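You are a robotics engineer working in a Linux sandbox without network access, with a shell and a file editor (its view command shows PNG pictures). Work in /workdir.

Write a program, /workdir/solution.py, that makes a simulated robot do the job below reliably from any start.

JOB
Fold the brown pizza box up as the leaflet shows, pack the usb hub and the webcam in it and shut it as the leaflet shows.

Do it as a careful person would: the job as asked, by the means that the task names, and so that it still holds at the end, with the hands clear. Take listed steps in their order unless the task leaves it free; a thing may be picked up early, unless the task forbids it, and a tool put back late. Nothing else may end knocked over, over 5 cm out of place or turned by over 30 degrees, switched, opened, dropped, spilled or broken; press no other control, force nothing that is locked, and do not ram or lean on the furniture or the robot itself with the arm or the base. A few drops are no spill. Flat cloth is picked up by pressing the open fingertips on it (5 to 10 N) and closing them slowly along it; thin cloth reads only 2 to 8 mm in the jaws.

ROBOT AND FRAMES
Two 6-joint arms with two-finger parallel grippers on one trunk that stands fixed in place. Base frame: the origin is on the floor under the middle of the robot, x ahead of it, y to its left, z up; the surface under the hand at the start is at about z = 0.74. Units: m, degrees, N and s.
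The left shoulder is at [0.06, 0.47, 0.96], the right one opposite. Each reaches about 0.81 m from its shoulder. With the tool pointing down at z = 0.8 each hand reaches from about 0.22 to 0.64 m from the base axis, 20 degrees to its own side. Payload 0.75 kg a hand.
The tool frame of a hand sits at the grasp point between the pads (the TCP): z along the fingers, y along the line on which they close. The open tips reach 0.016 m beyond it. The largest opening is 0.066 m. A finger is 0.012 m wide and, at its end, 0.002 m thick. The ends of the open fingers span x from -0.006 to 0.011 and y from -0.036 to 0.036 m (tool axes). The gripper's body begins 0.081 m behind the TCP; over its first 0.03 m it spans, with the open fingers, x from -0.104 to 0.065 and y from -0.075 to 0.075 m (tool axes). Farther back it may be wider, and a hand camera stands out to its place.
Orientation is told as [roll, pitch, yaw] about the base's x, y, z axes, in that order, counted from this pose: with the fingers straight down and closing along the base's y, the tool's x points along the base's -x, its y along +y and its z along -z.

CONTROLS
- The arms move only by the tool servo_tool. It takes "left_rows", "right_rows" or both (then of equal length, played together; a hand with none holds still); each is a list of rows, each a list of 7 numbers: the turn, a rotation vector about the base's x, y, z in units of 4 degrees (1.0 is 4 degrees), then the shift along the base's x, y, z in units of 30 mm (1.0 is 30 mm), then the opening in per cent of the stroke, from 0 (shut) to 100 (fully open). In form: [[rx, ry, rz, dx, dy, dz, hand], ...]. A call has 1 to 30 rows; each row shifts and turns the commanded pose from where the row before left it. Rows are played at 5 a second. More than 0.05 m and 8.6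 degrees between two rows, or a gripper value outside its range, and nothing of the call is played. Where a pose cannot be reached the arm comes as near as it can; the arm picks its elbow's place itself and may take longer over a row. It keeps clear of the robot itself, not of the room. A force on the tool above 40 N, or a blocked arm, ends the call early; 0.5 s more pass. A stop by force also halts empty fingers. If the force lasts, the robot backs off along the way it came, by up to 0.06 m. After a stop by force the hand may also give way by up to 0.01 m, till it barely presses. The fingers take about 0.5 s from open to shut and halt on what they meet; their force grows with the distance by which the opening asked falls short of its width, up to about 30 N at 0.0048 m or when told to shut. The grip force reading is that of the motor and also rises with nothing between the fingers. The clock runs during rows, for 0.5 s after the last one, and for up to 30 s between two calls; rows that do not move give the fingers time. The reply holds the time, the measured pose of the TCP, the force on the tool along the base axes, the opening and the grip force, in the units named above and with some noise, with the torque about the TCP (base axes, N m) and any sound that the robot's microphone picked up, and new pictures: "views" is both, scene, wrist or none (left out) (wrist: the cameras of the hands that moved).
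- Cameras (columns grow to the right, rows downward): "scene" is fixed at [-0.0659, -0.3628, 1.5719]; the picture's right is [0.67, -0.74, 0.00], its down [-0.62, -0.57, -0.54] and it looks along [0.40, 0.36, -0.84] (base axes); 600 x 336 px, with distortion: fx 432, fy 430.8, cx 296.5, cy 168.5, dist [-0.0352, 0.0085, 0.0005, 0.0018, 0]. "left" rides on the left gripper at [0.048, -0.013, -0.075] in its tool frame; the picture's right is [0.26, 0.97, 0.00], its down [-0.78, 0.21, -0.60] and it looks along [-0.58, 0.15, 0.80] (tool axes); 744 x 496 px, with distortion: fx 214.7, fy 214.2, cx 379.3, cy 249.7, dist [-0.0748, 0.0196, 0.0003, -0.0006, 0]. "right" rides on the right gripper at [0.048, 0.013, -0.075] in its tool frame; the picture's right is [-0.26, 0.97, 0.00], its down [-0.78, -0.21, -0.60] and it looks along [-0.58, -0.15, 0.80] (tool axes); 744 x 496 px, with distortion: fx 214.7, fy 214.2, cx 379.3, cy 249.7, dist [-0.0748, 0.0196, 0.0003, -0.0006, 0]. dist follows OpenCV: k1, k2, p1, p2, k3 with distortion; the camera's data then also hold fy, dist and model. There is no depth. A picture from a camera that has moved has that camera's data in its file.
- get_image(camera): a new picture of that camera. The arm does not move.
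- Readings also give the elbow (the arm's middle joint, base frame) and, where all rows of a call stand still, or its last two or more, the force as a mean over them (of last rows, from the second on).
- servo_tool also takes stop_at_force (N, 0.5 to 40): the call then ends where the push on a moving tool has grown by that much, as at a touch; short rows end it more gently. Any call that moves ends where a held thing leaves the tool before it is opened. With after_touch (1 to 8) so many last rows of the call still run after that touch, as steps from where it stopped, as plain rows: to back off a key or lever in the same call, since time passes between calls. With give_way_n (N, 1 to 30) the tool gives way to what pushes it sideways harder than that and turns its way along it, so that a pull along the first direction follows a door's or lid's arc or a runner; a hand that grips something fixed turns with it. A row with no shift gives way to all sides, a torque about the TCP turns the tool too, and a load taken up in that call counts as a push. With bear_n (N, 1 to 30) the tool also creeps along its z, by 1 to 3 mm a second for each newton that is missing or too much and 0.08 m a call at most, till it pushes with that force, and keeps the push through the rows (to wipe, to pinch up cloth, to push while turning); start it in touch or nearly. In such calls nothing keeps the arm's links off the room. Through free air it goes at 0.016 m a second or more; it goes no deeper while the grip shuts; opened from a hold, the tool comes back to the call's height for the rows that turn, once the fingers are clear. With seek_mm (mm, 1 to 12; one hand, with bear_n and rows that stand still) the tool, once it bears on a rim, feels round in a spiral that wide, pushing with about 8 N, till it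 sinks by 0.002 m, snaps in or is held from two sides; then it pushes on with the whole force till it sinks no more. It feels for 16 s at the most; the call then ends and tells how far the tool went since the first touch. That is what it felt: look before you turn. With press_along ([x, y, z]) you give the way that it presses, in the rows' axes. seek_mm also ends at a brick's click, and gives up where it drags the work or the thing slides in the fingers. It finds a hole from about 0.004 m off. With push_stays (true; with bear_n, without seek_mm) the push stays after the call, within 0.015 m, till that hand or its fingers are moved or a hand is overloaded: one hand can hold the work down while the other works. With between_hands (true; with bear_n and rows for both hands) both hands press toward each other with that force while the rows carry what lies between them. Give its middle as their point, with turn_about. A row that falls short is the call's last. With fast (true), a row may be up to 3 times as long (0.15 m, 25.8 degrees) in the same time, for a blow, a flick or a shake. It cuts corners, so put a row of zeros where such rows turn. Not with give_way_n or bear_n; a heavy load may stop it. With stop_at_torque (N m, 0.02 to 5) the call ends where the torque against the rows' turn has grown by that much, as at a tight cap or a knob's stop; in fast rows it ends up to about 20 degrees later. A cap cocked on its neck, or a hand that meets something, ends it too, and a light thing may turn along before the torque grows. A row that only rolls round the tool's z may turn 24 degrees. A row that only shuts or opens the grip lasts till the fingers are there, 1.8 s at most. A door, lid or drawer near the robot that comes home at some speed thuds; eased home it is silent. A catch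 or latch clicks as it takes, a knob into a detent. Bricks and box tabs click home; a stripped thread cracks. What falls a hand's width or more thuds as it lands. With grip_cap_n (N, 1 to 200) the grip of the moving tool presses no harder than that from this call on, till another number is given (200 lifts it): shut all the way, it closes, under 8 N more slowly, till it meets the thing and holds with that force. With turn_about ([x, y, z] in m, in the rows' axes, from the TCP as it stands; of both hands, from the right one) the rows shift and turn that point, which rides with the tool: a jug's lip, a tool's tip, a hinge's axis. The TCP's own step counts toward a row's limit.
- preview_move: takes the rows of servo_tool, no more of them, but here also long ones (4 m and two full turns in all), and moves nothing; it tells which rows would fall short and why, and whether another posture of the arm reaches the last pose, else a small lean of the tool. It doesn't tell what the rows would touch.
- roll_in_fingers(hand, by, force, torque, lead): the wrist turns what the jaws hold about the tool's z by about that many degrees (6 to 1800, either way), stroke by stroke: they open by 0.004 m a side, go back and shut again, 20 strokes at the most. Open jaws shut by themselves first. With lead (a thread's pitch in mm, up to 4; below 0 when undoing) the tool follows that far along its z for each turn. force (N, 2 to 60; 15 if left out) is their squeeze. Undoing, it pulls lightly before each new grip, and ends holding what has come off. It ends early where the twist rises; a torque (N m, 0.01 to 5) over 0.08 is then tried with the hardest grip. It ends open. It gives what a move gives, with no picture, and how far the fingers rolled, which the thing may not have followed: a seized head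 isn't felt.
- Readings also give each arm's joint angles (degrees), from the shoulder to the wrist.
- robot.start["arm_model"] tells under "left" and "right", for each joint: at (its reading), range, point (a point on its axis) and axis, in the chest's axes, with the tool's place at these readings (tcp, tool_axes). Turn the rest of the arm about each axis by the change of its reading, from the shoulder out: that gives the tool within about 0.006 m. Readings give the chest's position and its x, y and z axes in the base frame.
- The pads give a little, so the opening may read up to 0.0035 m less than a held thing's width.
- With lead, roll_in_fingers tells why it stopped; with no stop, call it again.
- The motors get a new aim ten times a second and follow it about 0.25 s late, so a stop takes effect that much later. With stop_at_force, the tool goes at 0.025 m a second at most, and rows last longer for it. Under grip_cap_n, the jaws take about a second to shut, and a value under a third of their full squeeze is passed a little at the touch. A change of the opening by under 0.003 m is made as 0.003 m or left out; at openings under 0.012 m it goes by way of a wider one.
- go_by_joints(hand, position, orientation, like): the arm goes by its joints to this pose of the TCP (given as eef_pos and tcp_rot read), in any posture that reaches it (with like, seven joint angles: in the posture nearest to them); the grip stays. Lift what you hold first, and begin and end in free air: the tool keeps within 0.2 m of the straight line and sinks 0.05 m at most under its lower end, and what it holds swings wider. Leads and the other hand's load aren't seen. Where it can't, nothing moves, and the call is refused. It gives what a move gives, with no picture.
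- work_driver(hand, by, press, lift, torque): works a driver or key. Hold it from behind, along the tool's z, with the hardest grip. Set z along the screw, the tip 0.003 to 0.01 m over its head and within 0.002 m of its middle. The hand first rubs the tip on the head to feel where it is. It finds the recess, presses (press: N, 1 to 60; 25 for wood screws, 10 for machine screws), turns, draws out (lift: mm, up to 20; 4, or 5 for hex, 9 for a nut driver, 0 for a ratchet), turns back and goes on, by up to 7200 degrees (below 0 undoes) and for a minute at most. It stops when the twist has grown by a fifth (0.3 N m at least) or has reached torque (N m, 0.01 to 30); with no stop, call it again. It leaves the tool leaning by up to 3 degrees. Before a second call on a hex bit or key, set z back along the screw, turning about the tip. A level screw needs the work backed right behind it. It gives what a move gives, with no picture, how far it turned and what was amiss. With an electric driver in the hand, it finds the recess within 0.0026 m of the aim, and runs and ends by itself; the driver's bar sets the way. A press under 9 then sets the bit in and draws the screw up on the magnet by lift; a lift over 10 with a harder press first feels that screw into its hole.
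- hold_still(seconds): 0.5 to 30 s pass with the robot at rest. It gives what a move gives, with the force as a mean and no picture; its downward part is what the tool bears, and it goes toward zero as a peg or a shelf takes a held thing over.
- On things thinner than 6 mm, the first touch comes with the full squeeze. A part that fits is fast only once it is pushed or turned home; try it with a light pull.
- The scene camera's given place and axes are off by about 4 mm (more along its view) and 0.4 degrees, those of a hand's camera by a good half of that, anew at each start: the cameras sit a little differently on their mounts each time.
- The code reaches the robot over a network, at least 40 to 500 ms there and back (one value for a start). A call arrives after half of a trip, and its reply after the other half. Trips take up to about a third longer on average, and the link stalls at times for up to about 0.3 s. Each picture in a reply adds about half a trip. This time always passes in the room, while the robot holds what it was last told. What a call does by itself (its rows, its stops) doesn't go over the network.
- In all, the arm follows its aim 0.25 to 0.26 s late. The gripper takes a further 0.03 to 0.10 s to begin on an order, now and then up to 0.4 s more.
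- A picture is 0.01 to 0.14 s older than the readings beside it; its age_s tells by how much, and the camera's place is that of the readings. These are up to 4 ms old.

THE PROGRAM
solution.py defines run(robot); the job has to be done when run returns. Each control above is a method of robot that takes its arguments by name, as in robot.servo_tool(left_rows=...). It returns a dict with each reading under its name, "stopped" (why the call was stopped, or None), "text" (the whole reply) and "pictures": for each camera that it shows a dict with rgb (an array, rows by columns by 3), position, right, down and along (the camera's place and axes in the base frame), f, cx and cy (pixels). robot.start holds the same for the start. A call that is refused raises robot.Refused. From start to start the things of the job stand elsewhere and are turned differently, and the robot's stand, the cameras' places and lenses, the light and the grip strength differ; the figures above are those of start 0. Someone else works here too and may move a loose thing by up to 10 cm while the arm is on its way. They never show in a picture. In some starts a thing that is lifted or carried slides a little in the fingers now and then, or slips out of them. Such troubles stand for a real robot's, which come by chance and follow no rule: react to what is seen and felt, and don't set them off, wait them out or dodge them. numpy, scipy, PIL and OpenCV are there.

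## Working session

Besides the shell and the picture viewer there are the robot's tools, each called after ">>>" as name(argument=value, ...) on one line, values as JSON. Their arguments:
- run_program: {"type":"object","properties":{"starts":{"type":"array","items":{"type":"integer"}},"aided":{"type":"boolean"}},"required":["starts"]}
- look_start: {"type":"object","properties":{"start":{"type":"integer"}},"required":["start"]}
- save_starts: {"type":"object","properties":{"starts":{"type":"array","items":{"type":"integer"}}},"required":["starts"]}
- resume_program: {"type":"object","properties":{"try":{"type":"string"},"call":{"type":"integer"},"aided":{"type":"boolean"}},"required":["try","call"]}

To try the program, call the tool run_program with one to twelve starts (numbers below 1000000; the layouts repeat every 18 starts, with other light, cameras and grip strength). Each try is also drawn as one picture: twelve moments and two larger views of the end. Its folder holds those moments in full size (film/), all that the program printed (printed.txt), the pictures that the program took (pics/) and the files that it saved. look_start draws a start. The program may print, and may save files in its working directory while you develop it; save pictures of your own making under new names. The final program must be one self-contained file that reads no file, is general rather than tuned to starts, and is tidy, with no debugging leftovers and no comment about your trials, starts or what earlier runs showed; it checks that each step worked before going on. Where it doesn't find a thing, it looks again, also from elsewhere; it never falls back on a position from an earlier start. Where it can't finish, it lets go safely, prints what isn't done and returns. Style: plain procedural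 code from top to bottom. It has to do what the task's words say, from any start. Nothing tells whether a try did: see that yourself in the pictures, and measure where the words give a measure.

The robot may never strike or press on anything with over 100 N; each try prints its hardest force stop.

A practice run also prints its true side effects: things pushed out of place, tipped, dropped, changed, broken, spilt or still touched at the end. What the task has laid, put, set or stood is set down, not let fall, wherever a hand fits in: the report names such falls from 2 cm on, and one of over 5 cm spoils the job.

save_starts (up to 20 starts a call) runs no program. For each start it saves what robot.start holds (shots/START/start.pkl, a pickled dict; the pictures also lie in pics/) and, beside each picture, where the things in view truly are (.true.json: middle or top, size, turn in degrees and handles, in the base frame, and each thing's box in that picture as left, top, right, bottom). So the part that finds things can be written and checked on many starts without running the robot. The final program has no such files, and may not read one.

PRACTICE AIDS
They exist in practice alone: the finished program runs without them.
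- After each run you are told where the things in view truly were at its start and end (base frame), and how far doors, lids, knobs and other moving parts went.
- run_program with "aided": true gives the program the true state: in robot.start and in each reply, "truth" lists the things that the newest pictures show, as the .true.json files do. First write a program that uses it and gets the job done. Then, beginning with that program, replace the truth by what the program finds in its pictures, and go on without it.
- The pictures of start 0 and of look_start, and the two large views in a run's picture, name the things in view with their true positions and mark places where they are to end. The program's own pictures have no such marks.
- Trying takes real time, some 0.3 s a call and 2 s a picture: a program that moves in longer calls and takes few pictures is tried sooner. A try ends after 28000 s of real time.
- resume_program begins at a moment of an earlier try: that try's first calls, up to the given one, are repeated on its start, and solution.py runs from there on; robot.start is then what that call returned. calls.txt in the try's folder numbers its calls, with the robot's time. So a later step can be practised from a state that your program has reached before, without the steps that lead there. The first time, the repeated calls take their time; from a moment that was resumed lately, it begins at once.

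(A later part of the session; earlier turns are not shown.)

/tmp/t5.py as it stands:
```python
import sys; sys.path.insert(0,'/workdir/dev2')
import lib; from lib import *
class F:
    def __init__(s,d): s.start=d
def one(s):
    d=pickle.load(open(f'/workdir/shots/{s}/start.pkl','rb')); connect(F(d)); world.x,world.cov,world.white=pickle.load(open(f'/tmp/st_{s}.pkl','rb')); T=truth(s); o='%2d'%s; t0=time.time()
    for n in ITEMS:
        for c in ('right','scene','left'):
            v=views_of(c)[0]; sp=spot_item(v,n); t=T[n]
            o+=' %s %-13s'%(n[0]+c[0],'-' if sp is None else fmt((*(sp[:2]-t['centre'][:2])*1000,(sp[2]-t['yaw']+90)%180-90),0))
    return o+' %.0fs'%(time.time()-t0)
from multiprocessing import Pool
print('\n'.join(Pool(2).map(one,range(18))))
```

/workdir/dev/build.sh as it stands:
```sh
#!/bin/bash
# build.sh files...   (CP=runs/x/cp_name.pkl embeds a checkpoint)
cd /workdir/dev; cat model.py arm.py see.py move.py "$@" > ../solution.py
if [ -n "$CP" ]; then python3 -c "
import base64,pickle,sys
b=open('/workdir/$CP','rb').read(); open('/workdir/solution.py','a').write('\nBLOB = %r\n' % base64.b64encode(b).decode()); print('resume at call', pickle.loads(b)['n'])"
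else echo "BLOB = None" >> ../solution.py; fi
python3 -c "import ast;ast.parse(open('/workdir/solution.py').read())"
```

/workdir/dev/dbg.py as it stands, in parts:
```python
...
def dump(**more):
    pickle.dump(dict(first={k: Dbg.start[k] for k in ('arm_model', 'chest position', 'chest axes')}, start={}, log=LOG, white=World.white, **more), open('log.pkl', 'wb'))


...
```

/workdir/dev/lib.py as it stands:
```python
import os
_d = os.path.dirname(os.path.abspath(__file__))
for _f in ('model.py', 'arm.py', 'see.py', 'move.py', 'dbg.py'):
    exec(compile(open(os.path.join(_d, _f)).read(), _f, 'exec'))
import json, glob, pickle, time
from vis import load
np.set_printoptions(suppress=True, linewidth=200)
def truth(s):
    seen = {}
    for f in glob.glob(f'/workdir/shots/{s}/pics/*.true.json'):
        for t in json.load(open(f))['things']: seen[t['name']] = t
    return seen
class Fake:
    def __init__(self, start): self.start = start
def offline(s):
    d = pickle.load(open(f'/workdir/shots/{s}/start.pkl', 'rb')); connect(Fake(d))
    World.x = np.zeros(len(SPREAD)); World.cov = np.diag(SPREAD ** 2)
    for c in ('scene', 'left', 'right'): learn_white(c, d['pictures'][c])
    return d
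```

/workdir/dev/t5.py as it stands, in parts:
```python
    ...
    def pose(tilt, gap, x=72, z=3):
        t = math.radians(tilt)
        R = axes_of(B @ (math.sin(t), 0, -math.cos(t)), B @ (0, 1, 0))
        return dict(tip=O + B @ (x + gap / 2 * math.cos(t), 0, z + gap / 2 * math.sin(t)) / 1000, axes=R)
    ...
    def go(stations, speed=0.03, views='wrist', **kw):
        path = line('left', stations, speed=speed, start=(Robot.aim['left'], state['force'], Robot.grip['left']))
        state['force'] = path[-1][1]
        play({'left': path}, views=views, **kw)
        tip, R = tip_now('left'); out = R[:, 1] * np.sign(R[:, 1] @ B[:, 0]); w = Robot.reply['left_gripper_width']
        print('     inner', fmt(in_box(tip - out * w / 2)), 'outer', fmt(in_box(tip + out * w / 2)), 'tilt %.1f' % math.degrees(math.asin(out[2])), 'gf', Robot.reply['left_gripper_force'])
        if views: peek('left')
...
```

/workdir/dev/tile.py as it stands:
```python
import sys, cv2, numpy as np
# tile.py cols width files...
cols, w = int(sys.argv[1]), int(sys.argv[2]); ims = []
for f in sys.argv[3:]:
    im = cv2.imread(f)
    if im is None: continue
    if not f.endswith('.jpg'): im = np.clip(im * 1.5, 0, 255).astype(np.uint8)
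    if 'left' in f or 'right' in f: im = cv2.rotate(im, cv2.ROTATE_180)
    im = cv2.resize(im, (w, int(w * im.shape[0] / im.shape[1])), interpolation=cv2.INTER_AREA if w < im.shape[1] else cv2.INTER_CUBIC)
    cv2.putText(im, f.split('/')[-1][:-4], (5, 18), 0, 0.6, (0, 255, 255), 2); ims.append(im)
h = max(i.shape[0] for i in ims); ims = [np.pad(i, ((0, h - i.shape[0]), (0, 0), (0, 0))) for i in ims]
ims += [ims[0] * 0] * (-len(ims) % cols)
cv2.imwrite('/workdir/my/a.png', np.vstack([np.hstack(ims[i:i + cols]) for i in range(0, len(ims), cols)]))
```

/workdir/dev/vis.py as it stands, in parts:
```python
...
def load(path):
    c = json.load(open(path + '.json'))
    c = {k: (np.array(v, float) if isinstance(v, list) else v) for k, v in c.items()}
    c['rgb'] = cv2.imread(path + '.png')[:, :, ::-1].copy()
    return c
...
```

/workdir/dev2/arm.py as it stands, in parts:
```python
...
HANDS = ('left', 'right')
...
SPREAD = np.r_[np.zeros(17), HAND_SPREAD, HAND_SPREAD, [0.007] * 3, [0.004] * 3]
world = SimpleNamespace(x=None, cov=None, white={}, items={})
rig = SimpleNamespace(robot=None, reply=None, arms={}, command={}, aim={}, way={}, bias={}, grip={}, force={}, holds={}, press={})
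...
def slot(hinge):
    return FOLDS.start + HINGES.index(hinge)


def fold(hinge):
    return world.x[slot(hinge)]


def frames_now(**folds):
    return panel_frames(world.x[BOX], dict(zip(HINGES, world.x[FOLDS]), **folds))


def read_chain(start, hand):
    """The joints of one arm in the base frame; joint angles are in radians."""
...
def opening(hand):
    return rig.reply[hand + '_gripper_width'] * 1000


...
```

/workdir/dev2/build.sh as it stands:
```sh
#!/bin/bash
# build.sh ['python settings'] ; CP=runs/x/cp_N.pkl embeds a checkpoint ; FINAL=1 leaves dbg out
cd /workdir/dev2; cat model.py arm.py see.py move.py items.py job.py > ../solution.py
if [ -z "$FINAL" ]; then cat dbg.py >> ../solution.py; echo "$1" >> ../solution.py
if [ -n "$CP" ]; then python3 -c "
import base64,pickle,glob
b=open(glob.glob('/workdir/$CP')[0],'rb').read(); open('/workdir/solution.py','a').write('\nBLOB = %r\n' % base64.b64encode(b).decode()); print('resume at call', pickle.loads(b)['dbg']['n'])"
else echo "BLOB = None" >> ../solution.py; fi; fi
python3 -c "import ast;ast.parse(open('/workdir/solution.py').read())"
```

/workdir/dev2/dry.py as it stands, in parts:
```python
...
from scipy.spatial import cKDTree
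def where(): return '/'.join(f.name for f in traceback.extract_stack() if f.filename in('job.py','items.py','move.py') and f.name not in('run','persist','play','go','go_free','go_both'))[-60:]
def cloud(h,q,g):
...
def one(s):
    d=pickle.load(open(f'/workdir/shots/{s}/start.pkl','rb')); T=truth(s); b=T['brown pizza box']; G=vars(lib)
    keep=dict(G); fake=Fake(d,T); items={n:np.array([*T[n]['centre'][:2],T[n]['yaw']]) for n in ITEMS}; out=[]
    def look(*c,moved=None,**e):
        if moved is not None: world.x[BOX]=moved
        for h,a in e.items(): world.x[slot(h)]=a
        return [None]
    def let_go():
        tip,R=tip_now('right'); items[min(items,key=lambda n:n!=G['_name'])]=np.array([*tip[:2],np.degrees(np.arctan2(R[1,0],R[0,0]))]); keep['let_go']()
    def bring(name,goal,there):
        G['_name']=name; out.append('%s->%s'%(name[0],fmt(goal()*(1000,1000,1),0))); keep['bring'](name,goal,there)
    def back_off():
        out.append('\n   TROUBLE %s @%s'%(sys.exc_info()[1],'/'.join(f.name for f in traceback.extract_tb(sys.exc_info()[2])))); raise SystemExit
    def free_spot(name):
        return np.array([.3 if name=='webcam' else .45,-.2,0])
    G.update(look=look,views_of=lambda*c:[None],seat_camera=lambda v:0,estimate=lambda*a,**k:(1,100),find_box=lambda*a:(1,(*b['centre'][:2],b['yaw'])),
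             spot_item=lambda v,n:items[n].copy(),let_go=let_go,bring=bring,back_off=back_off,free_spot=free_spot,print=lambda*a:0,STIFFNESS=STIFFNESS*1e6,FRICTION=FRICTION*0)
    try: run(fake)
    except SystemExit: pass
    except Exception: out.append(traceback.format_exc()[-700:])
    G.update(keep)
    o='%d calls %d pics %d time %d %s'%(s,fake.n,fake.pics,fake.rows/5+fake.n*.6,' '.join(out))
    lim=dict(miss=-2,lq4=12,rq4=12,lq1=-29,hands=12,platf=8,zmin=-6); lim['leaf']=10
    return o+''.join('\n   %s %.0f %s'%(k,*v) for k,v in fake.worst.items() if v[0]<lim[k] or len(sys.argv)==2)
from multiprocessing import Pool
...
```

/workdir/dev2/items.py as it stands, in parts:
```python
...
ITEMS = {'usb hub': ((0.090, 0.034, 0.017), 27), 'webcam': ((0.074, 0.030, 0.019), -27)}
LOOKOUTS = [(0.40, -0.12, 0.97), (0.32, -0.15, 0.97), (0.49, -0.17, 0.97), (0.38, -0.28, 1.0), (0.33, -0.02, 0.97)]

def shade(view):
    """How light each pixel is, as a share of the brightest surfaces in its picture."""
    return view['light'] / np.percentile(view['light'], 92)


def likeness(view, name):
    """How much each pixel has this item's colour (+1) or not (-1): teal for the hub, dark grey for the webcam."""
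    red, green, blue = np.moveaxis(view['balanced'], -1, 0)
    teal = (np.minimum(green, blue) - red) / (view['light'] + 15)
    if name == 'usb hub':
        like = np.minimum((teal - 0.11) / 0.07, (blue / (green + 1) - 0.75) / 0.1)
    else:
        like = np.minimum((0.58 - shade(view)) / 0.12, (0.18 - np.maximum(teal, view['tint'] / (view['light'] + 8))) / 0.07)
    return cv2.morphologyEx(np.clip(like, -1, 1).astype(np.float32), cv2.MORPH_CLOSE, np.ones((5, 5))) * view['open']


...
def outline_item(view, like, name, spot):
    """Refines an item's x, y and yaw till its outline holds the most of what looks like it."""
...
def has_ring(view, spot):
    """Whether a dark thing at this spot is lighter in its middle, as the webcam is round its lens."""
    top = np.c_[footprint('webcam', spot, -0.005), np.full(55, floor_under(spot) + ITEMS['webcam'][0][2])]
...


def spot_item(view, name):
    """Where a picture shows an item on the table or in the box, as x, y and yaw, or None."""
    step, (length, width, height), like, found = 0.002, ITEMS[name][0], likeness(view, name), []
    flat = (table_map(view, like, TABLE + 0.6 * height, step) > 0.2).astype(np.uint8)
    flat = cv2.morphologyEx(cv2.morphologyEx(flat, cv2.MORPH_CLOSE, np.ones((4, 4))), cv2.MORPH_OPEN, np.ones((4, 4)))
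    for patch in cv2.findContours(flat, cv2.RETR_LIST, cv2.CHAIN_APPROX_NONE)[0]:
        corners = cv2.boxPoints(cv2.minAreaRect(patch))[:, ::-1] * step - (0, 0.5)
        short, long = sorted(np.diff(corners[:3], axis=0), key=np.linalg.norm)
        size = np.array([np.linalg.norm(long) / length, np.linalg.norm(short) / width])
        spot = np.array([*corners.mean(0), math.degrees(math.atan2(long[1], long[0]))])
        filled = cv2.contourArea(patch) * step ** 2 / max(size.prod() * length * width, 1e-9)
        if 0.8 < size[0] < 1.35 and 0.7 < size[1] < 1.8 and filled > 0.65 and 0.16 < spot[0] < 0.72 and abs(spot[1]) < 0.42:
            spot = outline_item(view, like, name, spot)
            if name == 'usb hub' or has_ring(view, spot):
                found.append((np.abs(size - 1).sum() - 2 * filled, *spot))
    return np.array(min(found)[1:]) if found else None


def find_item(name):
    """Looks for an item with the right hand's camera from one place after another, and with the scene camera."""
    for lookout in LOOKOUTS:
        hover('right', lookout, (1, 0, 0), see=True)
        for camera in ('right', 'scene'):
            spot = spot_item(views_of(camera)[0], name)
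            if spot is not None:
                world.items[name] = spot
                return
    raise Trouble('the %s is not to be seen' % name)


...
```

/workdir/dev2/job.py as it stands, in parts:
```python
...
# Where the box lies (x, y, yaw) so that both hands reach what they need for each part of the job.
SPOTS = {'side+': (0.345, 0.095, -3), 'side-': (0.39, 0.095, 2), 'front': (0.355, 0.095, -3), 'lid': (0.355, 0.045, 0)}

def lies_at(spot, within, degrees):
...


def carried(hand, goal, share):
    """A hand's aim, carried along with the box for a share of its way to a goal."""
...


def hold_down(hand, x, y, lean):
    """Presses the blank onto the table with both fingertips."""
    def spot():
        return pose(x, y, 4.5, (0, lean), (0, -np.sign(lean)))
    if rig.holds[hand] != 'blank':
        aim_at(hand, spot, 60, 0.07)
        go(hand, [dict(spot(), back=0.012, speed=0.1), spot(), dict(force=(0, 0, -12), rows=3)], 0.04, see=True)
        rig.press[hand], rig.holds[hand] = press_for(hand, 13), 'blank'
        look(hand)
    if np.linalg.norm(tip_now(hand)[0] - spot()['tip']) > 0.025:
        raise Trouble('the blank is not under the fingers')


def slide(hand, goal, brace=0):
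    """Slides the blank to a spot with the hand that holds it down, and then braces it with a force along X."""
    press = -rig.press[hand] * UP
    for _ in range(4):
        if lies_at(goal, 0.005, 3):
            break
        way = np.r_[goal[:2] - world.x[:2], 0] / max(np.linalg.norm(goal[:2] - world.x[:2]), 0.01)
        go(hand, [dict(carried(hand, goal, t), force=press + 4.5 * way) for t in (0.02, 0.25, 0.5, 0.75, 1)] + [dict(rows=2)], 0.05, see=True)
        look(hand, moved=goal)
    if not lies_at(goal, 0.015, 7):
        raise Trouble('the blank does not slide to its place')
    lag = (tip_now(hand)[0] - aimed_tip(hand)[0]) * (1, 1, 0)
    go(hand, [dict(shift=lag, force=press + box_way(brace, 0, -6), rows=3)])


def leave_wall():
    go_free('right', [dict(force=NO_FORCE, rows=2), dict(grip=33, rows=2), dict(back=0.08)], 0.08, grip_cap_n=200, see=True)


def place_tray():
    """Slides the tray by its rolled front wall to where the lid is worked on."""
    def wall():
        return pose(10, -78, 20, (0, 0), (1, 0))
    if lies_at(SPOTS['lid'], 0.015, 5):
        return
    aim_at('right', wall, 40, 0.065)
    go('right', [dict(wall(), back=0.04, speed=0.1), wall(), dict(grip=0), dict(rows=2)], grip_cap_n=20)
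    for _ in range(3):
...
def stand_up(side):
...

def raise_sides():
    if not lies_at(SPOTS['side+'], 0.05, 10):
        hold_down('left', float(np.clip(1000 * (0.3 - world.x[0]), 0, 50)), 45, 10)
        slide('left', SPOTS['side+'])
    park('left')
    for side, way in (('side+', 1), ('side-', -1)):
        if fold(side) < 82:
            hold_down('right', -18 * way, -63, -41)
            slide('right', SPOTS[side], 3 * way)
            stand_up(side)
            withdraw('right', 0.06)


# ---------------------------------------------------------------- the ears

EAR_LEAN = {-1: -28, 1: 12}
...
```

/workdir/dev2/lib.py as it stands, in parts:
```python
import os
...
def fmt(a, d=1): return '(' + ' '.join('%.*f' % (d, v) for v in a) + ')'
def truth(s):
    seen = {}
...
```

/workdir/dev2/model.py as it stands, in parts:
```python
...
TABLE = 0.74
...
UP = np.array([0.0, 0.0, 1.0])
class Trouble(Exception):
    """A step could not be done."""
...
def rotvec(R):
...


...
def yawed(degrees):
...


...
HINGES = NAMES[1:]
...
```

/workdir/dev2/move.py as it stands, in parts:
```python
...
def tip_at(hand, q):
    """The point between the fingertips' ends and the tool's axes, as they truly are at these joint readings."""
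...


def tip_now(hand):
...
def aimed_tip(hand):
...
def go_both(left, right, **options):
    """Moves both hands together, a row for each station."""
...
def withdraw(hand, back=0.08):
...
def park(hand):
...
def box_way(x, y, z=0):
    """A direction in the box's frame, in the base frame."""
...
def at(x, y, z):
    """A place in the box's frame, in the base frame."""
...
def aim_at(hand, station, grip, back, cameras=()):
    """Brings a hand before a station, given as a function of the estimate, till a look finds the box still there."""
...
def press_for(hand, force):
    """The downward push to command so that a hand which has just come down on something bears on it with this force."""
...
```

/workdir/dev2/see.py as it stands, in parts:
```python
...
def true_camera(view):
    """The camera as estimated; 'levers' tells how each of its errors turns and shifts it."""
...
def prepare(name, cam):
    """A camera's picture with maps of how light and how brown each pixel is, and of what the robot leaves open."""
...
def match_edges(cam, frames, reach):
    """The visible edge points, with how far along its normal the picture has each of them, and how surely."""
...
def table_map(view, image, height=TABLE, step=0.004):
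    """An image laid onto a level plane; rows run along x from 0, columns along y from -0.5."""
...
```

```bash
cd /workdir/dev2
cat > rl.py <<'E'
"""run-log access: from rl import *; R=Run('066_start3'); R.views(entry) restores the state and gives the views"""
import sys; sys.path.insert(0,'/workdir/dev2')
import lib; from lib import *
import zlib
from PIL import Image
class Run:
    def __init__(s,name):
        s.dir=sorted(glob.glob(f'/workdir/runs/{name}*'))[0]; d=pickle.load(open(s.dir+'/log.pkl','rb')); s.log=d['log']; s.d=d; s.crc=None; s.use()
    def use(s):
        rig.arms={h:read_chain(s.d['start'],h) for h in HANDS}; world.white=s.d['white']
    def file(s,v):
        if s.crc is None:
            c=s.dir+'/crc.pkl'
            if not os.path.exists(c): pickle.dump({zlib.crc32(np.ascontiguousarray(np.array(Image.open(f).convert('RGB'))).tobytes()):f for f in glob.glob(s.dir+'/pics/*.png')},open(c,'wb'))
            s.crc=pickle.load(open(c,'rb'))
        return s.crc[v['crc']]
    def views(s,e):
        s.use(); rig.reply=e['reply']
        world.x,world.cov=(e['before'][0].copy(),e['before'][1].copy()) if 'before' in e else (e['x'].copy(),np.diag(SPREAD**2))
        return [prepare(v['name'],dict(v,rgb=np.array(Image.open(s.file(v)).convert('RGB')))) for v in e['views']]
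    def look(s,n): return next(e for e in s.log if e['kind']=='look' and e['n']==n)
    def moves(s,a,b):
        s.use()
        for e in s.log:
            if not a<=e['call']<=b: continue
            if e['kind']=='move':
                rig.reply=e['reply']; world.x=e['x']; o='#%d %s %.0f'%(e['call'],e['where'][-20:],e['reply']['clock'])
                for h,v in e['hands'].items():
                    t,R=tip_now(h); ta,Ra=tip_at(h,v['aim']); B=yawed(world.x[2]).T
                    o+=' %s tip%s off%s rot%s F%s/%s w%.1f'%(h[0],fmt(B@(t-at(0,0,0))*1000,0),fmt(B@(t-ta)*1000,0),fmt(np.degrees(B@rotvec(R@Ra.T)),1),fmt(B@e['reply'][h+'_contact_force'],0),fmt(B@v['force'],0),opening(h))
                print(o,*[l[:40] for l in e['reply']['text'].split('\n') if 'heard' in l],(e['reply']['stopped'] or '')[:60])
            elif e['kind']=='look':
                t=e['truth']; print('   L%d %s %.2f/%d box%s%s'%(e['n'],''.join(v['name'][0] for v in e['views']),*e['result'],fmt(e['x'][:3]*(1000,1000,1),0),fmt(np.array(t['box'])[[0,1,3,4]]*(1000,1000,1,1),0) if 'box' in t else ''),
                    ' '.join('%s %.0f/%.0f'%(h,e['x'][slot(h)],t.get(h,np.nan)) for h in HINGES if h in e['args'] or abs(t.get(h,np.nan)-e['x'][slot(h)])>5))
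            else:
                t=e['truth'].get(e['name']); print('   item',e['name'],e['views'][0]['name'],None if e['spot'] is None else fmt(e['spot']*(1000,1000,1),0),t and fmt(np.array(t)*(1000,1000,1000,1,1),0),s.file(e['views'][0])[-13:])
def draw(view,colour=(0,255,0)):
    im=np.ascontiguousarray(view['rgb'][...,::-1]).copy(); im=np.clip(im*(190/world.white[view['name']][::-1]),0,255).astype(np.uint8)
    im[view['open']<.5]=im[view['open']<.5]//2+np.array([40,0,0],np.uint8)
    e=match_edges(true_camera(view),frames_now(),3)
    for uv,k,s in zip(e.uv,e.kind,e.sure): cv2.circle(im,tuple(int(round(a)) for a in uv),2 if k==0 else 1,(0,255,0) if s>.5 else (0,0,255),-1)
    return im
def show(ims,cols=2,w=640):
    ims=[cv2.resize(i,(w,w*2//3),interpolation=cv2.INTER_AREA) for i in ims]; ims+=[ims[0]*0]*(-len(ims)%cols)
    cv2.imwrite('/workdir/my/a.png',np.vstack([np.hstack(ims[i:i+cols]) for i in range(0,len(ims),cols)]))
if __name__=='__main__':
    R=Run(sys.argv[1])
    if sys.argv[2]=='L':
        ims=[]
        for n in sys.argv[3:]:
            e=R.look(int(n)); vs=R.views(e); world.x=e['x']; ims+=[draw(v) for v in vs]
        show(ims)
    else: R.moves(int(sys.argv[2]),int(sys.argv[3]))
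E
python3 rl.py 066_start3 4 16; python3 rl.py 066_start9 6 14
```

```text
   L4 lrs 0.93/407 box(392 123 -10)(389 125 -10 0) 
#5 make_room/find_item 9 r tip(50 -236 229) off(-0 2 -1) rot(0.0 0.0 -0.0) F(7 11 0)/(0 0 0) w65.9 
   item usb hub right (449 -162 149) (444 -160 748 149 0) 006_right.png
#6 make_room/find_item 10 r tip(49 -237 230) off(-1 1 0) rot(0.0 0.0 0.2) F(8 11 1)/(0 0 0) w65.9 
   item webcam right None (245 -113 749 78 0) 007_right.png
   item webcam scene (247 -115 80) (245 -113 749 78 0) 008_scene.png
#8 make_room/free_spot 11 r tip(49 -238 229) off(-1 -0 -1) rot(-0.1 0.1 0.3) F(7 11 3)/(0 0 0) w65.9 
#9 make_room/free_spot 13 r tip(-24 -279 235) off(-0 2 5) rot(0.8 -0.4 0.1) F(6 8 2)/(0 0 0) w65.9 
#10 make_room/free_spot 15 r tip(145 -275 224) off(-2 -4 -6) rot(-0.4 0.4 -0.6) F(-10 -10 -3)/(0 0 0) w65.9 
#11 make_room/bring/pick 20 r tip(-101 -252 93) off(1 7 2) rot(-1.2 -1.0 0.9) F(3 9 -3)/(0 0 0) w54.0 
   item webcam right (251 -110 78) (245 -113 749 78 0) 012_right.png
#12 make_room/bring/pick 21 r tip(-96 -256 43) off(2 -2 2) rot(-0.1 -0.0 -0.3) F(2 1 4)/(0 0 0) w54.0 
   item webcam right None (245 -113 749 78 0) 014_right.png
#13 make_room/bring/pick 23 r tip(-96 -257 90) off(0 -1 -3) rot(-0.3 -0.1 -0.2) F(-0 -0 -5)/(0 0 0) w54.0 
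#14 bring/pick/find_item 27 r tip(51 -235 234) off(1 3 4) rot(2.0 0.7 0.7) F(-3 -4 -3)/(0 0 0) w65.9 
   item webcam right None (245 -113 749 78 0) 016_right.png
   item webcam scene (246 -115 80) (245 -113 749 78 0) 018_scene.png
#16 make_room/bring/pick 32 r tip(-102 -263 93) off(0 -4 2) rot(-1.3 -1.1 0.7) F(3 10 -3)/(0 0 0) w54.0 
   item webcam right (251 -111 77) (245 -113 749 78 0) 019_right.png
#6 make_room/find_item 12 r tip(-90 -225 231) off(1 0 1) rot(0.0 -0.2 -0.3) F(12 6 1)/(0 0 0) w66.0 
   item webcam right (385 -260 87) (383 -260 749 84 0) 007_right.png
#7 des/hold_down/aim_at 15 l tip(-4 59 73) off(-4 2 -1) rot(0.4 1.5 -0.6) F(0 -1 3)/(0 0 0) w60.0 
   L5 l 0.90/105 box(428 121 15)(425 123 15 0) 
#8 aise_sides/hold_down 18 l tip(-2 47 5) off(-2 2 1) rot(-0.2 -0.0 -0.0) F(-5 7 21)/(0 0 -12) w60.0 
   L6 l 0.91/63 box(429 120 15)(425 123 15 0) 
#9 raise_sides/slide 21 l tip(-78 43 5) off(-3 2 1) rot(0.1 0.1 -0.4) F(8 -4 9)/(-4 -0 -13) w60.4 
   L7 l 0.25/70 box(349 97 -5)(362 102 9 0) 
   L8 sl 0.76/244 box(362 98 7)(362 102 9 0) 
   L9 sl 0.86/235 box(365 99 9)(362 102 9 0) 
#11 raise_sides/slide 25 l tip(-27 48 4) off(-4 4 1) rot(0.5 0.0 -0.2) F(6 1 10)/(-4 -0 -13) w60.4 
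   L10 l 0.27/81 box(350 95 -2)(353 99 8 0) 
   L11 sl 0.85/224 box(354 96 8)(353 99 8 0) 
   L12 sl 0.85/224 box(355 96 8)(353 99 8 0) 
#13 raise_sides/slide 28 l tip(-16 54 5) off(-2 6 1) rot(1.1 0.5 0.9) F(-3 13 25)/(-4 0 -13) w59.2 
   L13 l 0.54/80 box(355 93 4)(353 98 8 0) 
#14 raise_sides/slide 31 l tip(-22 60 5) off(1 5 1) rot(0.8 -0.2 0.6) F(8 -4 10)/(-4 1 -13) w60.8 
   L14 l 0.55/79 box(353 94 4)(352 98 8 0) 
```

```bash
cd /workdir; python3 dev/tile.py 2 640 runs/066_start3/pics/007_right.png runs/066_start3/pics/014_right.png runs/066_start3/pics/012_right.png $(ls runs/066_start9/pics/*left.png | tail -1)
```

```text
(no output)
```

View /workdir/my/a.png

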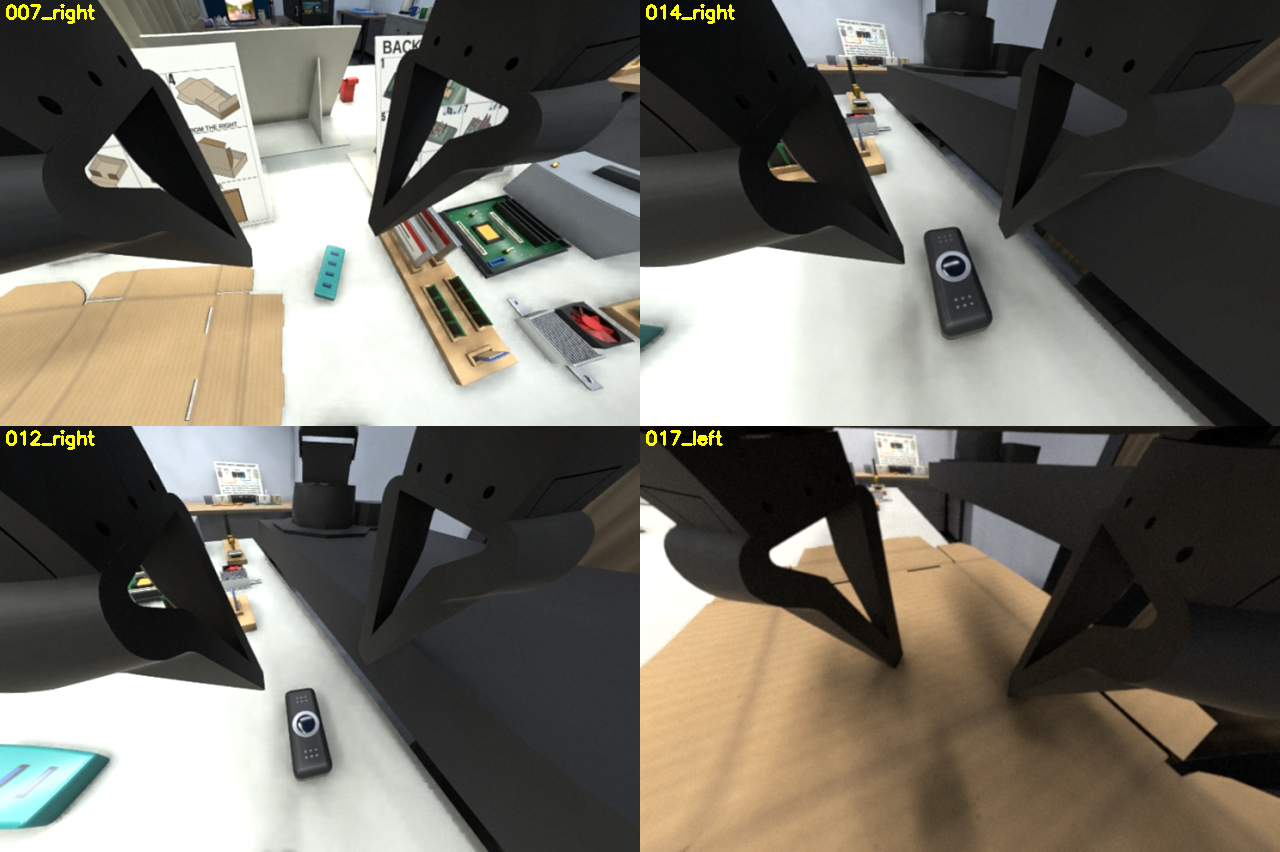

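```bash
cd /workdir/dev2; cat > /tmp/t6.py <<'E'
import sys; sys.path.insert(0,'/workdir/dev2')
from rl import *
R=Run('066_start3'); e=[e for e in R.log if e['kind']=='item' and e['call']==12][0]; v=R.views(e)[0]
like=likeness(v,'webcam'); step=.002
flat=table_map(v,like,TABLE+.6*.019,step)
cv2.imwrite('/workdir/my/a.png',np.hstack([cv2.resize(((like+1)*127).astype(np.uint8),(600,400)),cv2.resize(((flat[90:160,160:230]+1)*127).astype(np.uint8),(400,400),interpolation=0)]))
E
python3 /tmp/t6.py
```

```text
(no output)
```

View /workdir/my/a.png

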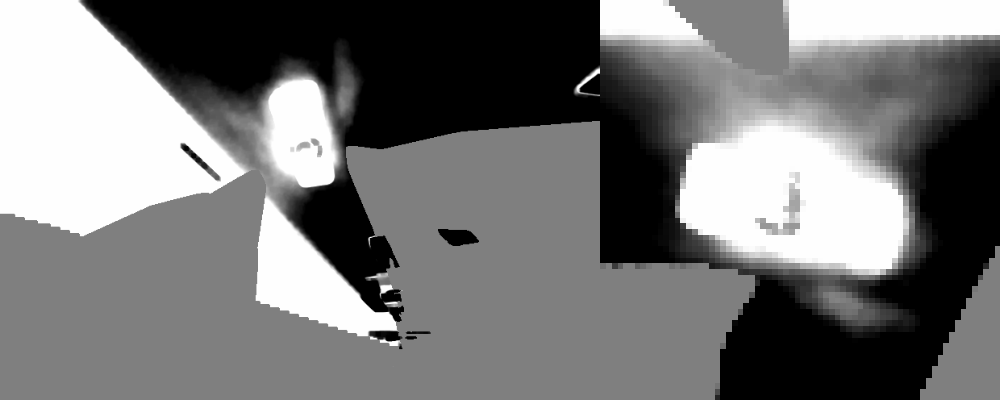

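```bash
cd /workdir/dev2; python3 rl.py 066_start0 20 66 | cut -c1-170
```

```text
#20 nd_up/start_fold/pry 53 l tip(100 54 15) off(-1 4 1) rot(-0.0 0.3 1.1) F(6 -4 6)/(0 0 -13) w54.8 
#21 nd_up/start_fold/pry 57 l tip(106 52 52) off(-0 2 -3) rot(-0.0 0.5 0.2) F(1 -0 -5)/(0 0 0) w66.1 
   L12 l 0.99/119 box(342 99 -5)(340 100 -5 0) side+ 11/9
#22 s/stand_up/lift_side 63 l tip(71 55 37) off(3 5 -3) rot(0.2 0.4 1.2) F(14 -4 -4)/(-3 -0 -1) w66.1 
   L13 l 0.94/104 box(338 99 -2)(334 102 -2 1) side+ 56/55
#23 and_up/overbend_side 68 l tip(16 50 31) off(1 0 2) rot(-0.2 -0.2 0.4) F(11 -6 2)/(-5 -0 -6) w66.1 
#24 and_up/overbend_side 70 l tip(15 50 31) off(0 0 2) rot(-0.2 -0.2 0.4) F(8 -2 4)/(-5 -0 -10) w66.1 
#25 and_up/overbend_side 71 l tip(13 50 29) off(-2 0 0) rot(0.0 -0.0 0.5) F(9 -2 7)/(-5 -0 -14) w66.1 
#26 and_up/overbend_side 73 l tip(12 51 28) off(-3 1 -1) rot(0.2 0.2 0.4) F(6 0 9)/(-5 -0 -17) w66.1 
#27 and_up/overbend_side 74 l tip(11 51 27) off(-4 1 -2) rot(0.3 0.3 0.4) F(8 -2 8)/(-5 -0 -19) w66.1 
#28 and_up/overbend_side 75 l tip(11 51 27) off(-4 1 -2) rot(0.4 0.4 0.3) F(7 -3 6)/(-5 -0 -15) w66.1 
#29 p/overbend_side/wait 86 
#30 and_up/overbend_side 89 l tip(73 50 87) off(-0 -0 2) rot(0.2 0.5 0.0) F(0 -1 -5)/(0 0 0) w66.1 
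   L14 l 0.86/178 box(336 101 -1)(332 102 -1 0) side+ 88/87 fear+ -0/-13 bear+ 0/-13
   L15 l 0.91/180 box(335 101 -1)(332 102 -1 0) fear+ -10/-13 bear+ -13/-13
#31 raise_sides/withdraw 97 r tip(-6 -116 49) off(2 -0 -1) rot(-0.4 0.3 0.2) F(4 6 -5)/(0 0 0) w60.0 
#32 des/hold_down/aim_at 98 r tip(17 -111 56) off(-1 -2 -2) rot(0.2 0.3 0.1) F(1 -0 -6)/(0 0 0) w60.0 
   L16 r 0.76/190 box(337 101 -2)(333 102 -1 0) 
#33 aise_sides/hold_down 101 r tip(20 -64 6) off(2 -1 1) rot(-0.1 -0.2 -0.6) F(-4 -7 20)/(0 0 -12) w60.0 
   L17 r 0.77/160 box(338 103 -2)(334 105 -1 0) 
#34 raise_sides/slide 104 r tip(63 -66 5) off(-11 4 0) rot(-0.3 0.9 0.0) F(-14 -4 22)/(4 -1 -13) w60.9 
   L18 r 0.68/157 box(374 99 3)(365 105 3 0) 
#35 raise_sides/slide 106 r tip(34 -67 5) off(-13 8 -0) rot(-0.2 1.5 0.0) F(-14 -4 22)/(4 -1 -13) w61.2 
   L19 r 0.73/150 box(384 101 2)(376 105 2 0) 
#36 raise_sides/slide 108 r tip(27 -69 5) off(-18 14 -0) rot(-0.1 1.8 0.1) F(-11 2 20)/(3 -3 -13) w61.2 
   L20 r 0.74/158 box(385 103 2)(376 105 2 0) 
#37 raise_sides/slide 111 r tip(38 -84 5) off(-12 9 -0) rot(-0.1 1.2 -0.1) F(-1 10 17)/(2 -3 -13) w60.6 
   L21 r 0.73/160 box(396 95 1)(388 94 2 0) 
#38 raise_sides/slide 112 r tip(28 -77 6) off(-0 -3 1) rot(-0.4 0.4 -0.9) F(7 1 22)/(-3 -0 -19) w59.7 
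#39 up/start_fold/aim_at 114 l tip(-109 49 73) off(1 -1 2) rot(-0.1 -0.1 0.4) F(3 -6 -3)/(0 0 0) w66.1 
   L22 l 0.97/97 box(395 92 2)(389 93 1 0) 
#40 nd_up/start_fold/pry 115 l tip(-107 55 14) off(-1 5 1) rot(0.4 -0.1 0.2) F(-3 3 2)/(0 0 0) w66.1 
#41 nd_up/start_fold/pry 117 l tip(-106 50 -0) off(-0 0 -2) rot(-0.2 -0.0 -0.2) F(-1 1 17)/(0 0 -12) w65.8 
#42 nd_up/start_fold/pry 119 l tip(-107 50 -1) off(-5 -0 -2) rot(0.4 0.3 -0.4) F(-6 7 21)/(0 0 -15) w57.7 
#43 nd_up/start_fold/pry 125 l tip(-104 50 -1) off(-2 -0 -2) rot(0.0 0.1 -0.4) F(-1 -0 22)/(0 0 -15) w52.5 
#44 nd_up/start_fold/pry 127 l tip(-102 49 12) off(-2 -1 -1) rot(-0.3 -0.0 -0.5) F(-7 9 25)/(0 0 -15) w51.3 
#45 nd_up/start_fold/pry 131 l tip(-107 47 55) off(-1 -3 0) rot(-0.3 -0.0 -0.4) F(-0 -1 -5)/(0 0 0) w66.1 
   L23 l 0.97/93 box(395 91 2)(388 93 1 0) side- 8/8
#46 s/stand_up/lift_side 138 l tip(-66 52 40) off(1 2 -3) rot(0.4 0.2 -0.7) F(-8 9 1)/(3 -0 -1) w66.1 
   L24 l 0.92/78 box(397 91 -1)(392 93 -1 0) side- 65/63
#47 and_up/overbend_side 142 l tip(-18 46 26) off(-3 -4 -3) rot(-0.6 0.2 -0.4) F(-12 3 13)/(5 0 -6) w66.1 
#48 and_up/overbend_side 144 l tip(-16 46 24) off(-1 -4 -5) rot(-0.4 0.1 -0.2) F(-9 2 12)/(5 0 -10) w66.1 
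#49 and_up/overbend_side 144 l tip(-16 46 24) off(-1 -4 -5) rot(-0.4 0.1 -0.2) F(-5 -2 7)/(5 0 -6) w66.1 
#50 p/overbend_side/wait 155 
#51 and_up/overbend_side 159 l tip(-73 47 84) off(0 -3 -1) rot(-0.2 0.0 -0.4) F(1 -0 -5)/(0 0 0) w66.1 
   L25 l 0.85/98 box(398 91 -1)(392 93 -2 0) side- 86/86 fear- -0/-10 bear- -0/-10
   L26 l 0.87/116 box(398 91 -1)(392 93 -2 0) fear- -10/-10 bear- -10/-10
#52 raise_sides/withdraw 165 r tip(32 -108 48) off(2 2 -2) rot(0.0 0.1 -0.3) F(7 7 -5)/(0 0 0) w60.0 
#53 ars/hold_down/aim_at 170 l tip(-74 66 62) off(-59 -36 6) rot(21.9 55.3 68.3) F(1 -2 4)/(0 0 0) w60.0 
#54 ars/hold_down/aim_at 174 l tip(-11 110 57) off(4 8 0) rot(0.1 0.3 0.8) F(1 -1 3)/(0 0 0) w60.0 
   L27 l 0.83/147 box(400 90 -1)(392 93 -2 0) 
#55 front_ears/hold_down 177 l tip(-14 57 5) off(1 2 1) rot(0.4 -0.1 0.3) F(-4 5 22)/(0 0 -12) w59.7 
   L28 l 0.77/109 box(402 89 -1)(394 90 -2 0) 
#56 uck_front_ears/slide 180 l tip(-64 63 6) off(-1 3 1) rot(1.4 -0.4 -0.2) F(9 -0 10)/(-4 0 -12) w60.0 
   L29 l 0.70/130 box(360 94 -2)(352 95 -2 0) side+ 88/74
#57 uck_front_ears/slide 182 l tip(-24 60 6) off(-1 1 1) rot(1.1 -0.3 -0.2) F(6 -7 11)/(0 0 -18) w60.0 
#58 ears/tuck_ear/aim_at 183 r tip(70 -143 68) off(-2 1 1) rot(0.5 0.2 0.2) F(0 0 -6)/(0 0 0) w66.1 
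   L30 r 0.81/149 box(357 93 -3)(350 97 -3 0) 
   L31 r 0.81/149 box(357 93 -3)(350 97 -3 0) fear+ -13/-14
#59 _front_ears/tuck_ear 189 r tip(29 -69 20) off(-36 -32 4) rot(2.1 22.7 0.5) F(-6 -8 3)/(0 0 0) w17.7 
#60 _front_ears/tuck_ear 193 r tip(62 -33 21) off(-3 5 5) rot(1.3 -0.2 1.1) F(-4 -7 3)/(0 0 0) w0.0 
#61 _front_ears/tuck_ear 199 r tip(71 -51 70) off(2 -1 -0) rot(0.1 -0.2 -0.6) F(3 1 -5)/(0 0 0) w49.9 
   L32 r 0.89/106 box(356 94 -3)(349 98 -3 0) side+ 85/83 fear+ 86/87
#62 ears/tuck_ear/aim_at 204 r tip(-69 -141 72) off(0 4 5) rot(0.8 -0.6 0.9) F(4 6 -4)/(0 0 0) w66.1 
   L33 r 0.85/170 box(355 94 -3)(349 98 -3 0) 
   L34 r 0.85/169 box(355 94 -3)(349 98 -3 0) fear- -9/-10
#63 _front_ears/tuck_ear 211 r tip(-24 -79 16) off(41 -41 -1) rot(1.3 -23.9 -0.5) F(-4 -8 2)/(0 0 0) w24.9 
#64 _front_ears/tuck_ear 215 r tip(-64 -42 11) off(1 -5 -5) rot(-1.4 -0.0 -1.0) F(-3 -7 2)/(0 0 0) w0.0 
#65 _front_ears/tuck_ear 222 r tip(-74 -53 66) off(-5 -3 -4) rot(-0.6 0.1 -0.0) F(0 -0 -6)/(0 0 0) w49.9 
   L35 r 0.88/100 box(354 95 -3)(349 99 -2 0) side- 85/85 fear- 86/86
#66 uck_front_ears/slide 226 l tip(-23 62 6) off(-1 1 1) rot(1.1 -0.3 -0.1) F(5 -5 10)/(0 0 -18) w60.0 
```

```bash
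cd /workdir/dev2; python3 - <<'E'
s=open('items.py').read()
s=s.replace('''def likeness(view, name):
    """How much each pixel has this item's colour (+1) or not (-1): teal for the hub, dark grey for the webcam."""''','''def likeness(view, name, strict):
    """How much each pixel has this item's colour (+1) or not (-1): teal for the hub, dark grey for the webcam."""''')
s=s.replace("(teal - 0.11) / 0.07","(teal - 0.11 - 0.2 * strict) / 0.07").replace("(0.58 - shade(view)) / 0.12","(0.58 - 0.3 * strict - shade(view)) / 0.08")
a=s.index('def spot_item'); b=s.index('def find_item')
s=s[:a]+'''def patches(view, like, name):
    """The patches with an item's colour that have about its size: how badly each one fits, and its x, y and yaw."""
    step, (length, width, height) = 0.002, ITEMS[name][0]
    flat = (table_map(view, like, TABLE + 0.6 * height, step) > 0.2).astype(np.uint8)
    flat = cv2.morphologyEx(cv2.morphologyEx(flat, cv2.MORPH_CLOSE, np.ones((5, 5))), cv2.MORPH_OPEN, np.ones((3, 3)))
    for patch in cv2.findContours(flat, cv2.RETR_LIST, cv2.CHAIN_APPROX_NONE)[0]:
        corners = cv2.boxPoints(cv2.minAreaRect(patch))[:, ::-1] * step - (0, 0.5)
        short, long = sorted(np.diff(corners[:3], axis=0), key=np.linalg.norm)
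        size = np.array([np.linalg.norm(long) / length, np.linalg.norm(short) / width])
        x, y = corners.mean(0)
        filled = cv2.contourArea(patch) * step ** 2 / max(size.prod() * length * width, 1e-9)
        if 0.8 < size[0] < 1.4 and 0.7 < size[1] < 1.8 and filled > 0.65 and 0.16 < x < 0.72 and abs(y) < 0.42:
            yield np.abs(size - 1.05).sum() - 2 * filled, np.array([x, y, math.degrees(math.atan2(long[1], long[0]))])


def spot_item(view, name):
    """Where a picture shows an item on the table or in the box, as x, y and yaw, or None."""
    maps = [likeness(view, name, strict) for strict in (0, 0.5, 1)]
    found = [(misfit, spot, like) for like in maps for misfit, spot in patches(view, like, name)]
    for _, spot, like in sorted(found, key=lambda patch: patch[0]):
        spot = outline_item(view, like, name, spot)
        if name == 'usb hub' or has_ring(view, spot):
            return spot
    return None


'''+s[b:]
s=s.replace("LOOKOUTS = [(0.40, -0.12, 0.97), (0.32, -0.15, 0.97), (0.49, -0.17, 0.97),","LOOKOUTS = [(0.36, -0.14, 0.98), (0.49, -0.17, 0.97), (0.30, -0.2, 0.97),")
open('items.py','w').write(s)

s=open('job.py').read()
a=s.index('def hold_down'); b=s.index('def leave_wall')
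s=s[:a]+'''def hold_down(hand, x, y, lean):
    """Presses the blank onto the table with both fingertips."""
    def spot():
        return pose(x, y, 4.5, (0, lean), (0, -np.sign(lean)))
    if rig.holds[hand] != (x, y):
        aim_at(hand, spot, 54, 0.07)
        go(hand, [dict(spot(), back=0.012, speed=0.1), spot(), dict(force=(0, 0, -12), rows=3)], 0.04, see=True)
        rig.press[hand], rig.holds[hand] = press_for(hand, 13), (x, y)
        look(hand)
    if np.linalg.norm(tip_now(hand)[0] - spot()['tip']) > 0.025:
        raise Trouble('the blank is not under the fingers')


def drag(hand, goal):
    """The path of a hand that presses on the blank and takes it to a goal."""
    way = carried(hand, goal, 1)['tip'] - aimed_tip(hand)[0]
    force = 5.5 * way / max(np.linalg.norm(way), 0.01) - rig.press[hand] * UP
    return [dict(carried(hand, goal, t), force=force) for t in np.linspace(0, 1, 5 + int(np.linalg.norm(way) / 0.01))] + [{}] * 2


def slide(hand, spot, brace=0):
    """Slides the blank to a spot with the hand that holds it down, and then braces it with a force along X."""
    for _ in range(4):
        way = np.linalg.norm(world.x[:2] - spot[:2])
        if way < 0.007:
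            break
        goal = np.array([*spot[:2], world.x[2] + np.clip(spot[2] - world.x[2], -100 * way, 100 * way).clip(-5, 5)])
        go(hand, drag(hand, goal), see=True)
        look(hand, moved=goal)
    if not lies_at(spot, 0.015, 180):
        raise Trouble('the blank does not slide to its place')
    lag = (tip_now(hand)[0] - aimed_tip(hand)[0]) * (1, 1, 0)
    go(hand, [dict(shift=lag, force=box_way(brace, 0, -6 - rig.press[hand]), rows=3)])


def place_blank(spot):
    """Brings the blank near a spot with the left hand on its lid; it takes both hands to turn it."""
    if lies_at(spot, 0.06, 6):
        return
    hold_down('left', 45 * (at(0, 170, 0)[0] < 0.33 or world.x[2] > 8), 170, 10)
    slide('left', spot)
    if lies_at(spot, 0.06, 5):
        return
    hold_down('right', -15, -63, -41)
    for _ in range(4):
        left = drag('left', np.array(spot))
        right = [dict(carried('right', np.array(spot), t), force=-rig.press['right'] * UP) for t in np.linspace(0, 1, len(left))]
        go_both(left, right, see=True)
        look(*HANDS, moved=spot)
        if lies_at(spot, 0.06, 3):
            return
    raise Trouble('the blank does not turn to its place')


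'''+s[b:]
a=s.index('def raise_sides'); b=s.index('# ---------------------------------------------------------------- the ears')
s=s[:a]+'''def raise_sides():
    for side, way in (('side+', 1), ('side-', -1)):
        if fold(side) < 82:
            place_blank(SPOTS[side])
            if rig.holds['left']:
                withdraw('left', 0.12)
            if tip_now('left')[0][1] < world.x[1] + 0.02:
                park('left')
            hold_down('right', -15 * way, -63, -41)
            slide('right', SPOTS[side], 3 * way)
            stand_up(side)
            withdraw('right', 0.06)


'''+s[b:]
s=s.replace("'side+': (0.345, 0.095, -3), 'side-': (0.39, 0.095, 2), 'front': (0.355, 0.095, -3)","'side+': (0.345, 0.095, -2), 'side-': (0.39, 0.095, 0), 'front': (0.355, 0.095, -2)")
s=s.replace("if lies_at(spot, 0.06, 6):","if lies_at(spot, 0.07, 6):")
open('job.py','w').write(s)
E
cat > /tmp/t6.py <<'E'
import sys; sys.path.insert(0,'/workdir/dev2')
from rl import *
for n in sys.argv[1:]:
    R=Run(n); o=[]
    for e in R.log:
        if e['kind']=='item':
            sp=spot_item(R.views(e)[0],e['name']); t=e['truth'].get(e['name'])
            o.append('#%d%s%s:%s'%(e['call'],e['name'][0],e['views'][0]['name'][0],'-' if sp is None else '?' if not t else fmt((*(sp[:2]-t[:2])*1000,(sp[2]-t[3]+90)%180-90),0)))
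    print(n,*o)
E
python3 /tmp/t6.py 066_start3 066_start0; python3 /tmp/t5.py | cut -c1-110
```

```text
066_start3 #5ur:(5 -2 0) #6wr:- #7ws:(2 -2 2) #11wr:(5 -1 -1) #12wr:(6 -3 -4) #14wr:- #15ws:(2 -3 3) #16wr:(5 -1 -1) #17wr:(6 -3 -3) #19wr:- #20ws:(2 -2 2) #21wr:(6 -1 -2) #22wr:(7 -3 -5) #24wr:- #25ws:(2 -3 3) #26wr:(5 -1 -1) #27wr:(6 -3 -5) #29wr:- #30ws:(2 -2 2)
066_start0 #5ur:(2 1 -0) #6wr:(3 2 1) #116ur:(6 -3 -0) #117ur:(5 -4 -0) #118ur:(6 -4 0) #124ur:(5 -2 -0) #125wr:(6 -3 0) #126wr:(7 -4 1) #127wr:(7 -2 0) #133wr:(6 -0 -0)
 0 ur (1 1 -0)      us (4 2 2)       ul (1 3 2)       wr (2 -0 1)      ws (3 1 4)       wl (4 5 -1)      3s
 1 ur (2 -2 3)      us (2 -4 0)      ul (0 2 0)       wr (-2 1 4)      ws -             wl -             2s
 2 ur (1 -0 0)      us (1 -1 -0)     ul (1 -4 -1)     wr (-1 -1 1)     ws (-2 0 0)      wl -             2s
 3 ur (8 -1 1)      us (4 -3 3)      ul -             wr (6 -1 1)      ws (4 -3 6)      wl -             2s
 4 ur (12 -1 -1)    us -             ul -             wr (8 1 -3)      ws -             wl -             2s
 5 ur (1 2 -1)      us -             ul (6 1 -2)      wr (4 5 0)       ws (1 2 1)       wl -             2s
 6 ur (-1 -1 0)     us (3 -1 -5)     ul -             wr (-1 -2 1)     ws (1 -1 -6)     wl -             2s
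 7 ur (3 0 0)       us (3 -1 0)      ul -             wr (2 1 -1)      ws (1 -1 1)      wl (3 5 -1)      2s
 8 ur (-0 -3 0)     us (-0 -6 1)     ul -             wr (-2 -4 1)     ws (-3 -3 1)     wl (-1 0 -1)     2s
 9 ur (7 -3 0)      us -             ul -             wr (1 -2 2)      ws (2 -4 4)      wl -             2s
10 ur (13 -4 -3)    us -             ul -             wr (14 -0 -2)    ws (-16 -0 4)    wl (14 4 1)      2s
11 ur (7 1 0)       us (7 2 -0)      ul (9 4 0)       wr -             ws -             wl -             1s
12 ur (-0 -1 -1)    us (1 -3 -2)     ul (-3 -0 -1)    wr (0 -1 -0)     ws (-1 -1 -1)    wl -             2s
13 ur (5 5 -1)      us -             ul -             wr (5 5 1)       ws (7 4 -3)      wl (7 5 -3)      2s
14 ur (5 -0 0)      us -             ul -             wr (4 -3 2)      ws (1 -1 2)      wl (2 2 4)       2s
15 ur (7 2 -2)      us -             ul -             wr (5 0 5)       ws (5 2 12)      wl -             1s
16 ur (3 2 -0)      us (4 0 -0)      ul -             wr (3 0 1)       ws (3 1 4)       wl (2 3 0)       2s
17 ur (-3 2 -0)     us (-0 -3 -3)    ul (-2 -0 -2)    wr (-2 7 1)      ws -             wl -             2s
```

```bash
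cd /workdir/dev2; python3 - <<'E'
s=open('job.py').read()
s=s.replace('''            if tip_now('left')[0][1] < world.x[1] + 0.02:
                park('left')
''','')
open('job.py','w').write(s)
E
sed -i "s/lim=dict(miss=-2,lq4=12,rq4=12,lq1=-29,hands=12/lim=dict(miss=-2,lq4=12,rq4=12,lq1=-29,hands=9/; s/^    try: run(fake)/    G['STEPS']=STEPS[:int(os.environ.get('N',99))]\n    try: run(fake)/; s/if v\[0\]<lim\[k\] or/if v[0]<lim[k] and not (k=='leaf' and 'pick' in v[1]) or/" dry.py; N=3 python3 dry.py $(seq 0 17)
```

```text
0 calls 56 pics 20 time 140 
1 calls 71 pics 27 time 174 u->(450 -200 0) w->(300 -200 0)
2 calls 72 pics 28 time 167 u->(450 -200 0) w->(300 -200 0)
3 calls 63 pics 23 time 157 w->(300 -200 0)
4 calls 56 pics 20 time 139 
5 calls 24 pics 14 time 46 w->(300 -200 0) u->(450 -200 0) 
   TROUBLE the right hand cannot reach [ 0.3  -0.01  0.8 ] @persist/raise_sides/place_blank/hold_down/aim_at/approach/go_free/go/line
   leaf -18 raise_sides/place_blank/hold_down
6 calls 63 pics 23 time 152 w->(300 -200 0)
7 calls 72 pics 28 time 175 u->(450 -200 0) w->(300 -200 0)
8 calls 55 pics 19 time 137 
9 calls 56 pics 20 time 141 
10 calls 63 pics 23 time 156 w->(300 -200 0)
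11 calls 56 pics 20 time 140 
12 calls 51 pics 17 time 125 
13 calls 64 pics 24 time 154 w->(300 -200 0)
14 calls 56 pics 20 time 141 
15 calls 63 pics 23 time 157 w->(300 -200 0)
16 calls 72 pics 28 time 179 u->(450 -200 0) w->(300 -200 0)
17 calls 72 pics 28 time 178 w->(300 -200 0) u->(450 -200 0)
```

```bash
cd /workdir/dev2; sed -i "s/if rig.holds\[hand\] != (x, y):/if rig.holds[hand] != (x, y, lean):/; s/press_for(hand, 13), (x, y)$/press_for(hand, 13), (x, y, lean)/; s/    hold_down('right', -15, -63, -41)/    hold_down('right', 0, -63, -25)/" job.py; N=3 python3 dry.py 5 7 16 2; ./build.sh 'GUARD=0; STOP_AT_TROUBLE=True'
```

```text
5 calls 75 pics 30 time 177 w->(300 -200 0) u->(450 -200 0)
   leaf -18 raise_sides/place_blank/hold_down
7 calls 75 pics 30 time 180 u->(450 -200 0) w->(300 -200 0)
16 calls 75 pics 30 time 184 u->(450 -200 0) w->(300 -200 0)
2 calls 75 pics 30 time 172 u->(450 -200 0) w->(300 -200 0)
```

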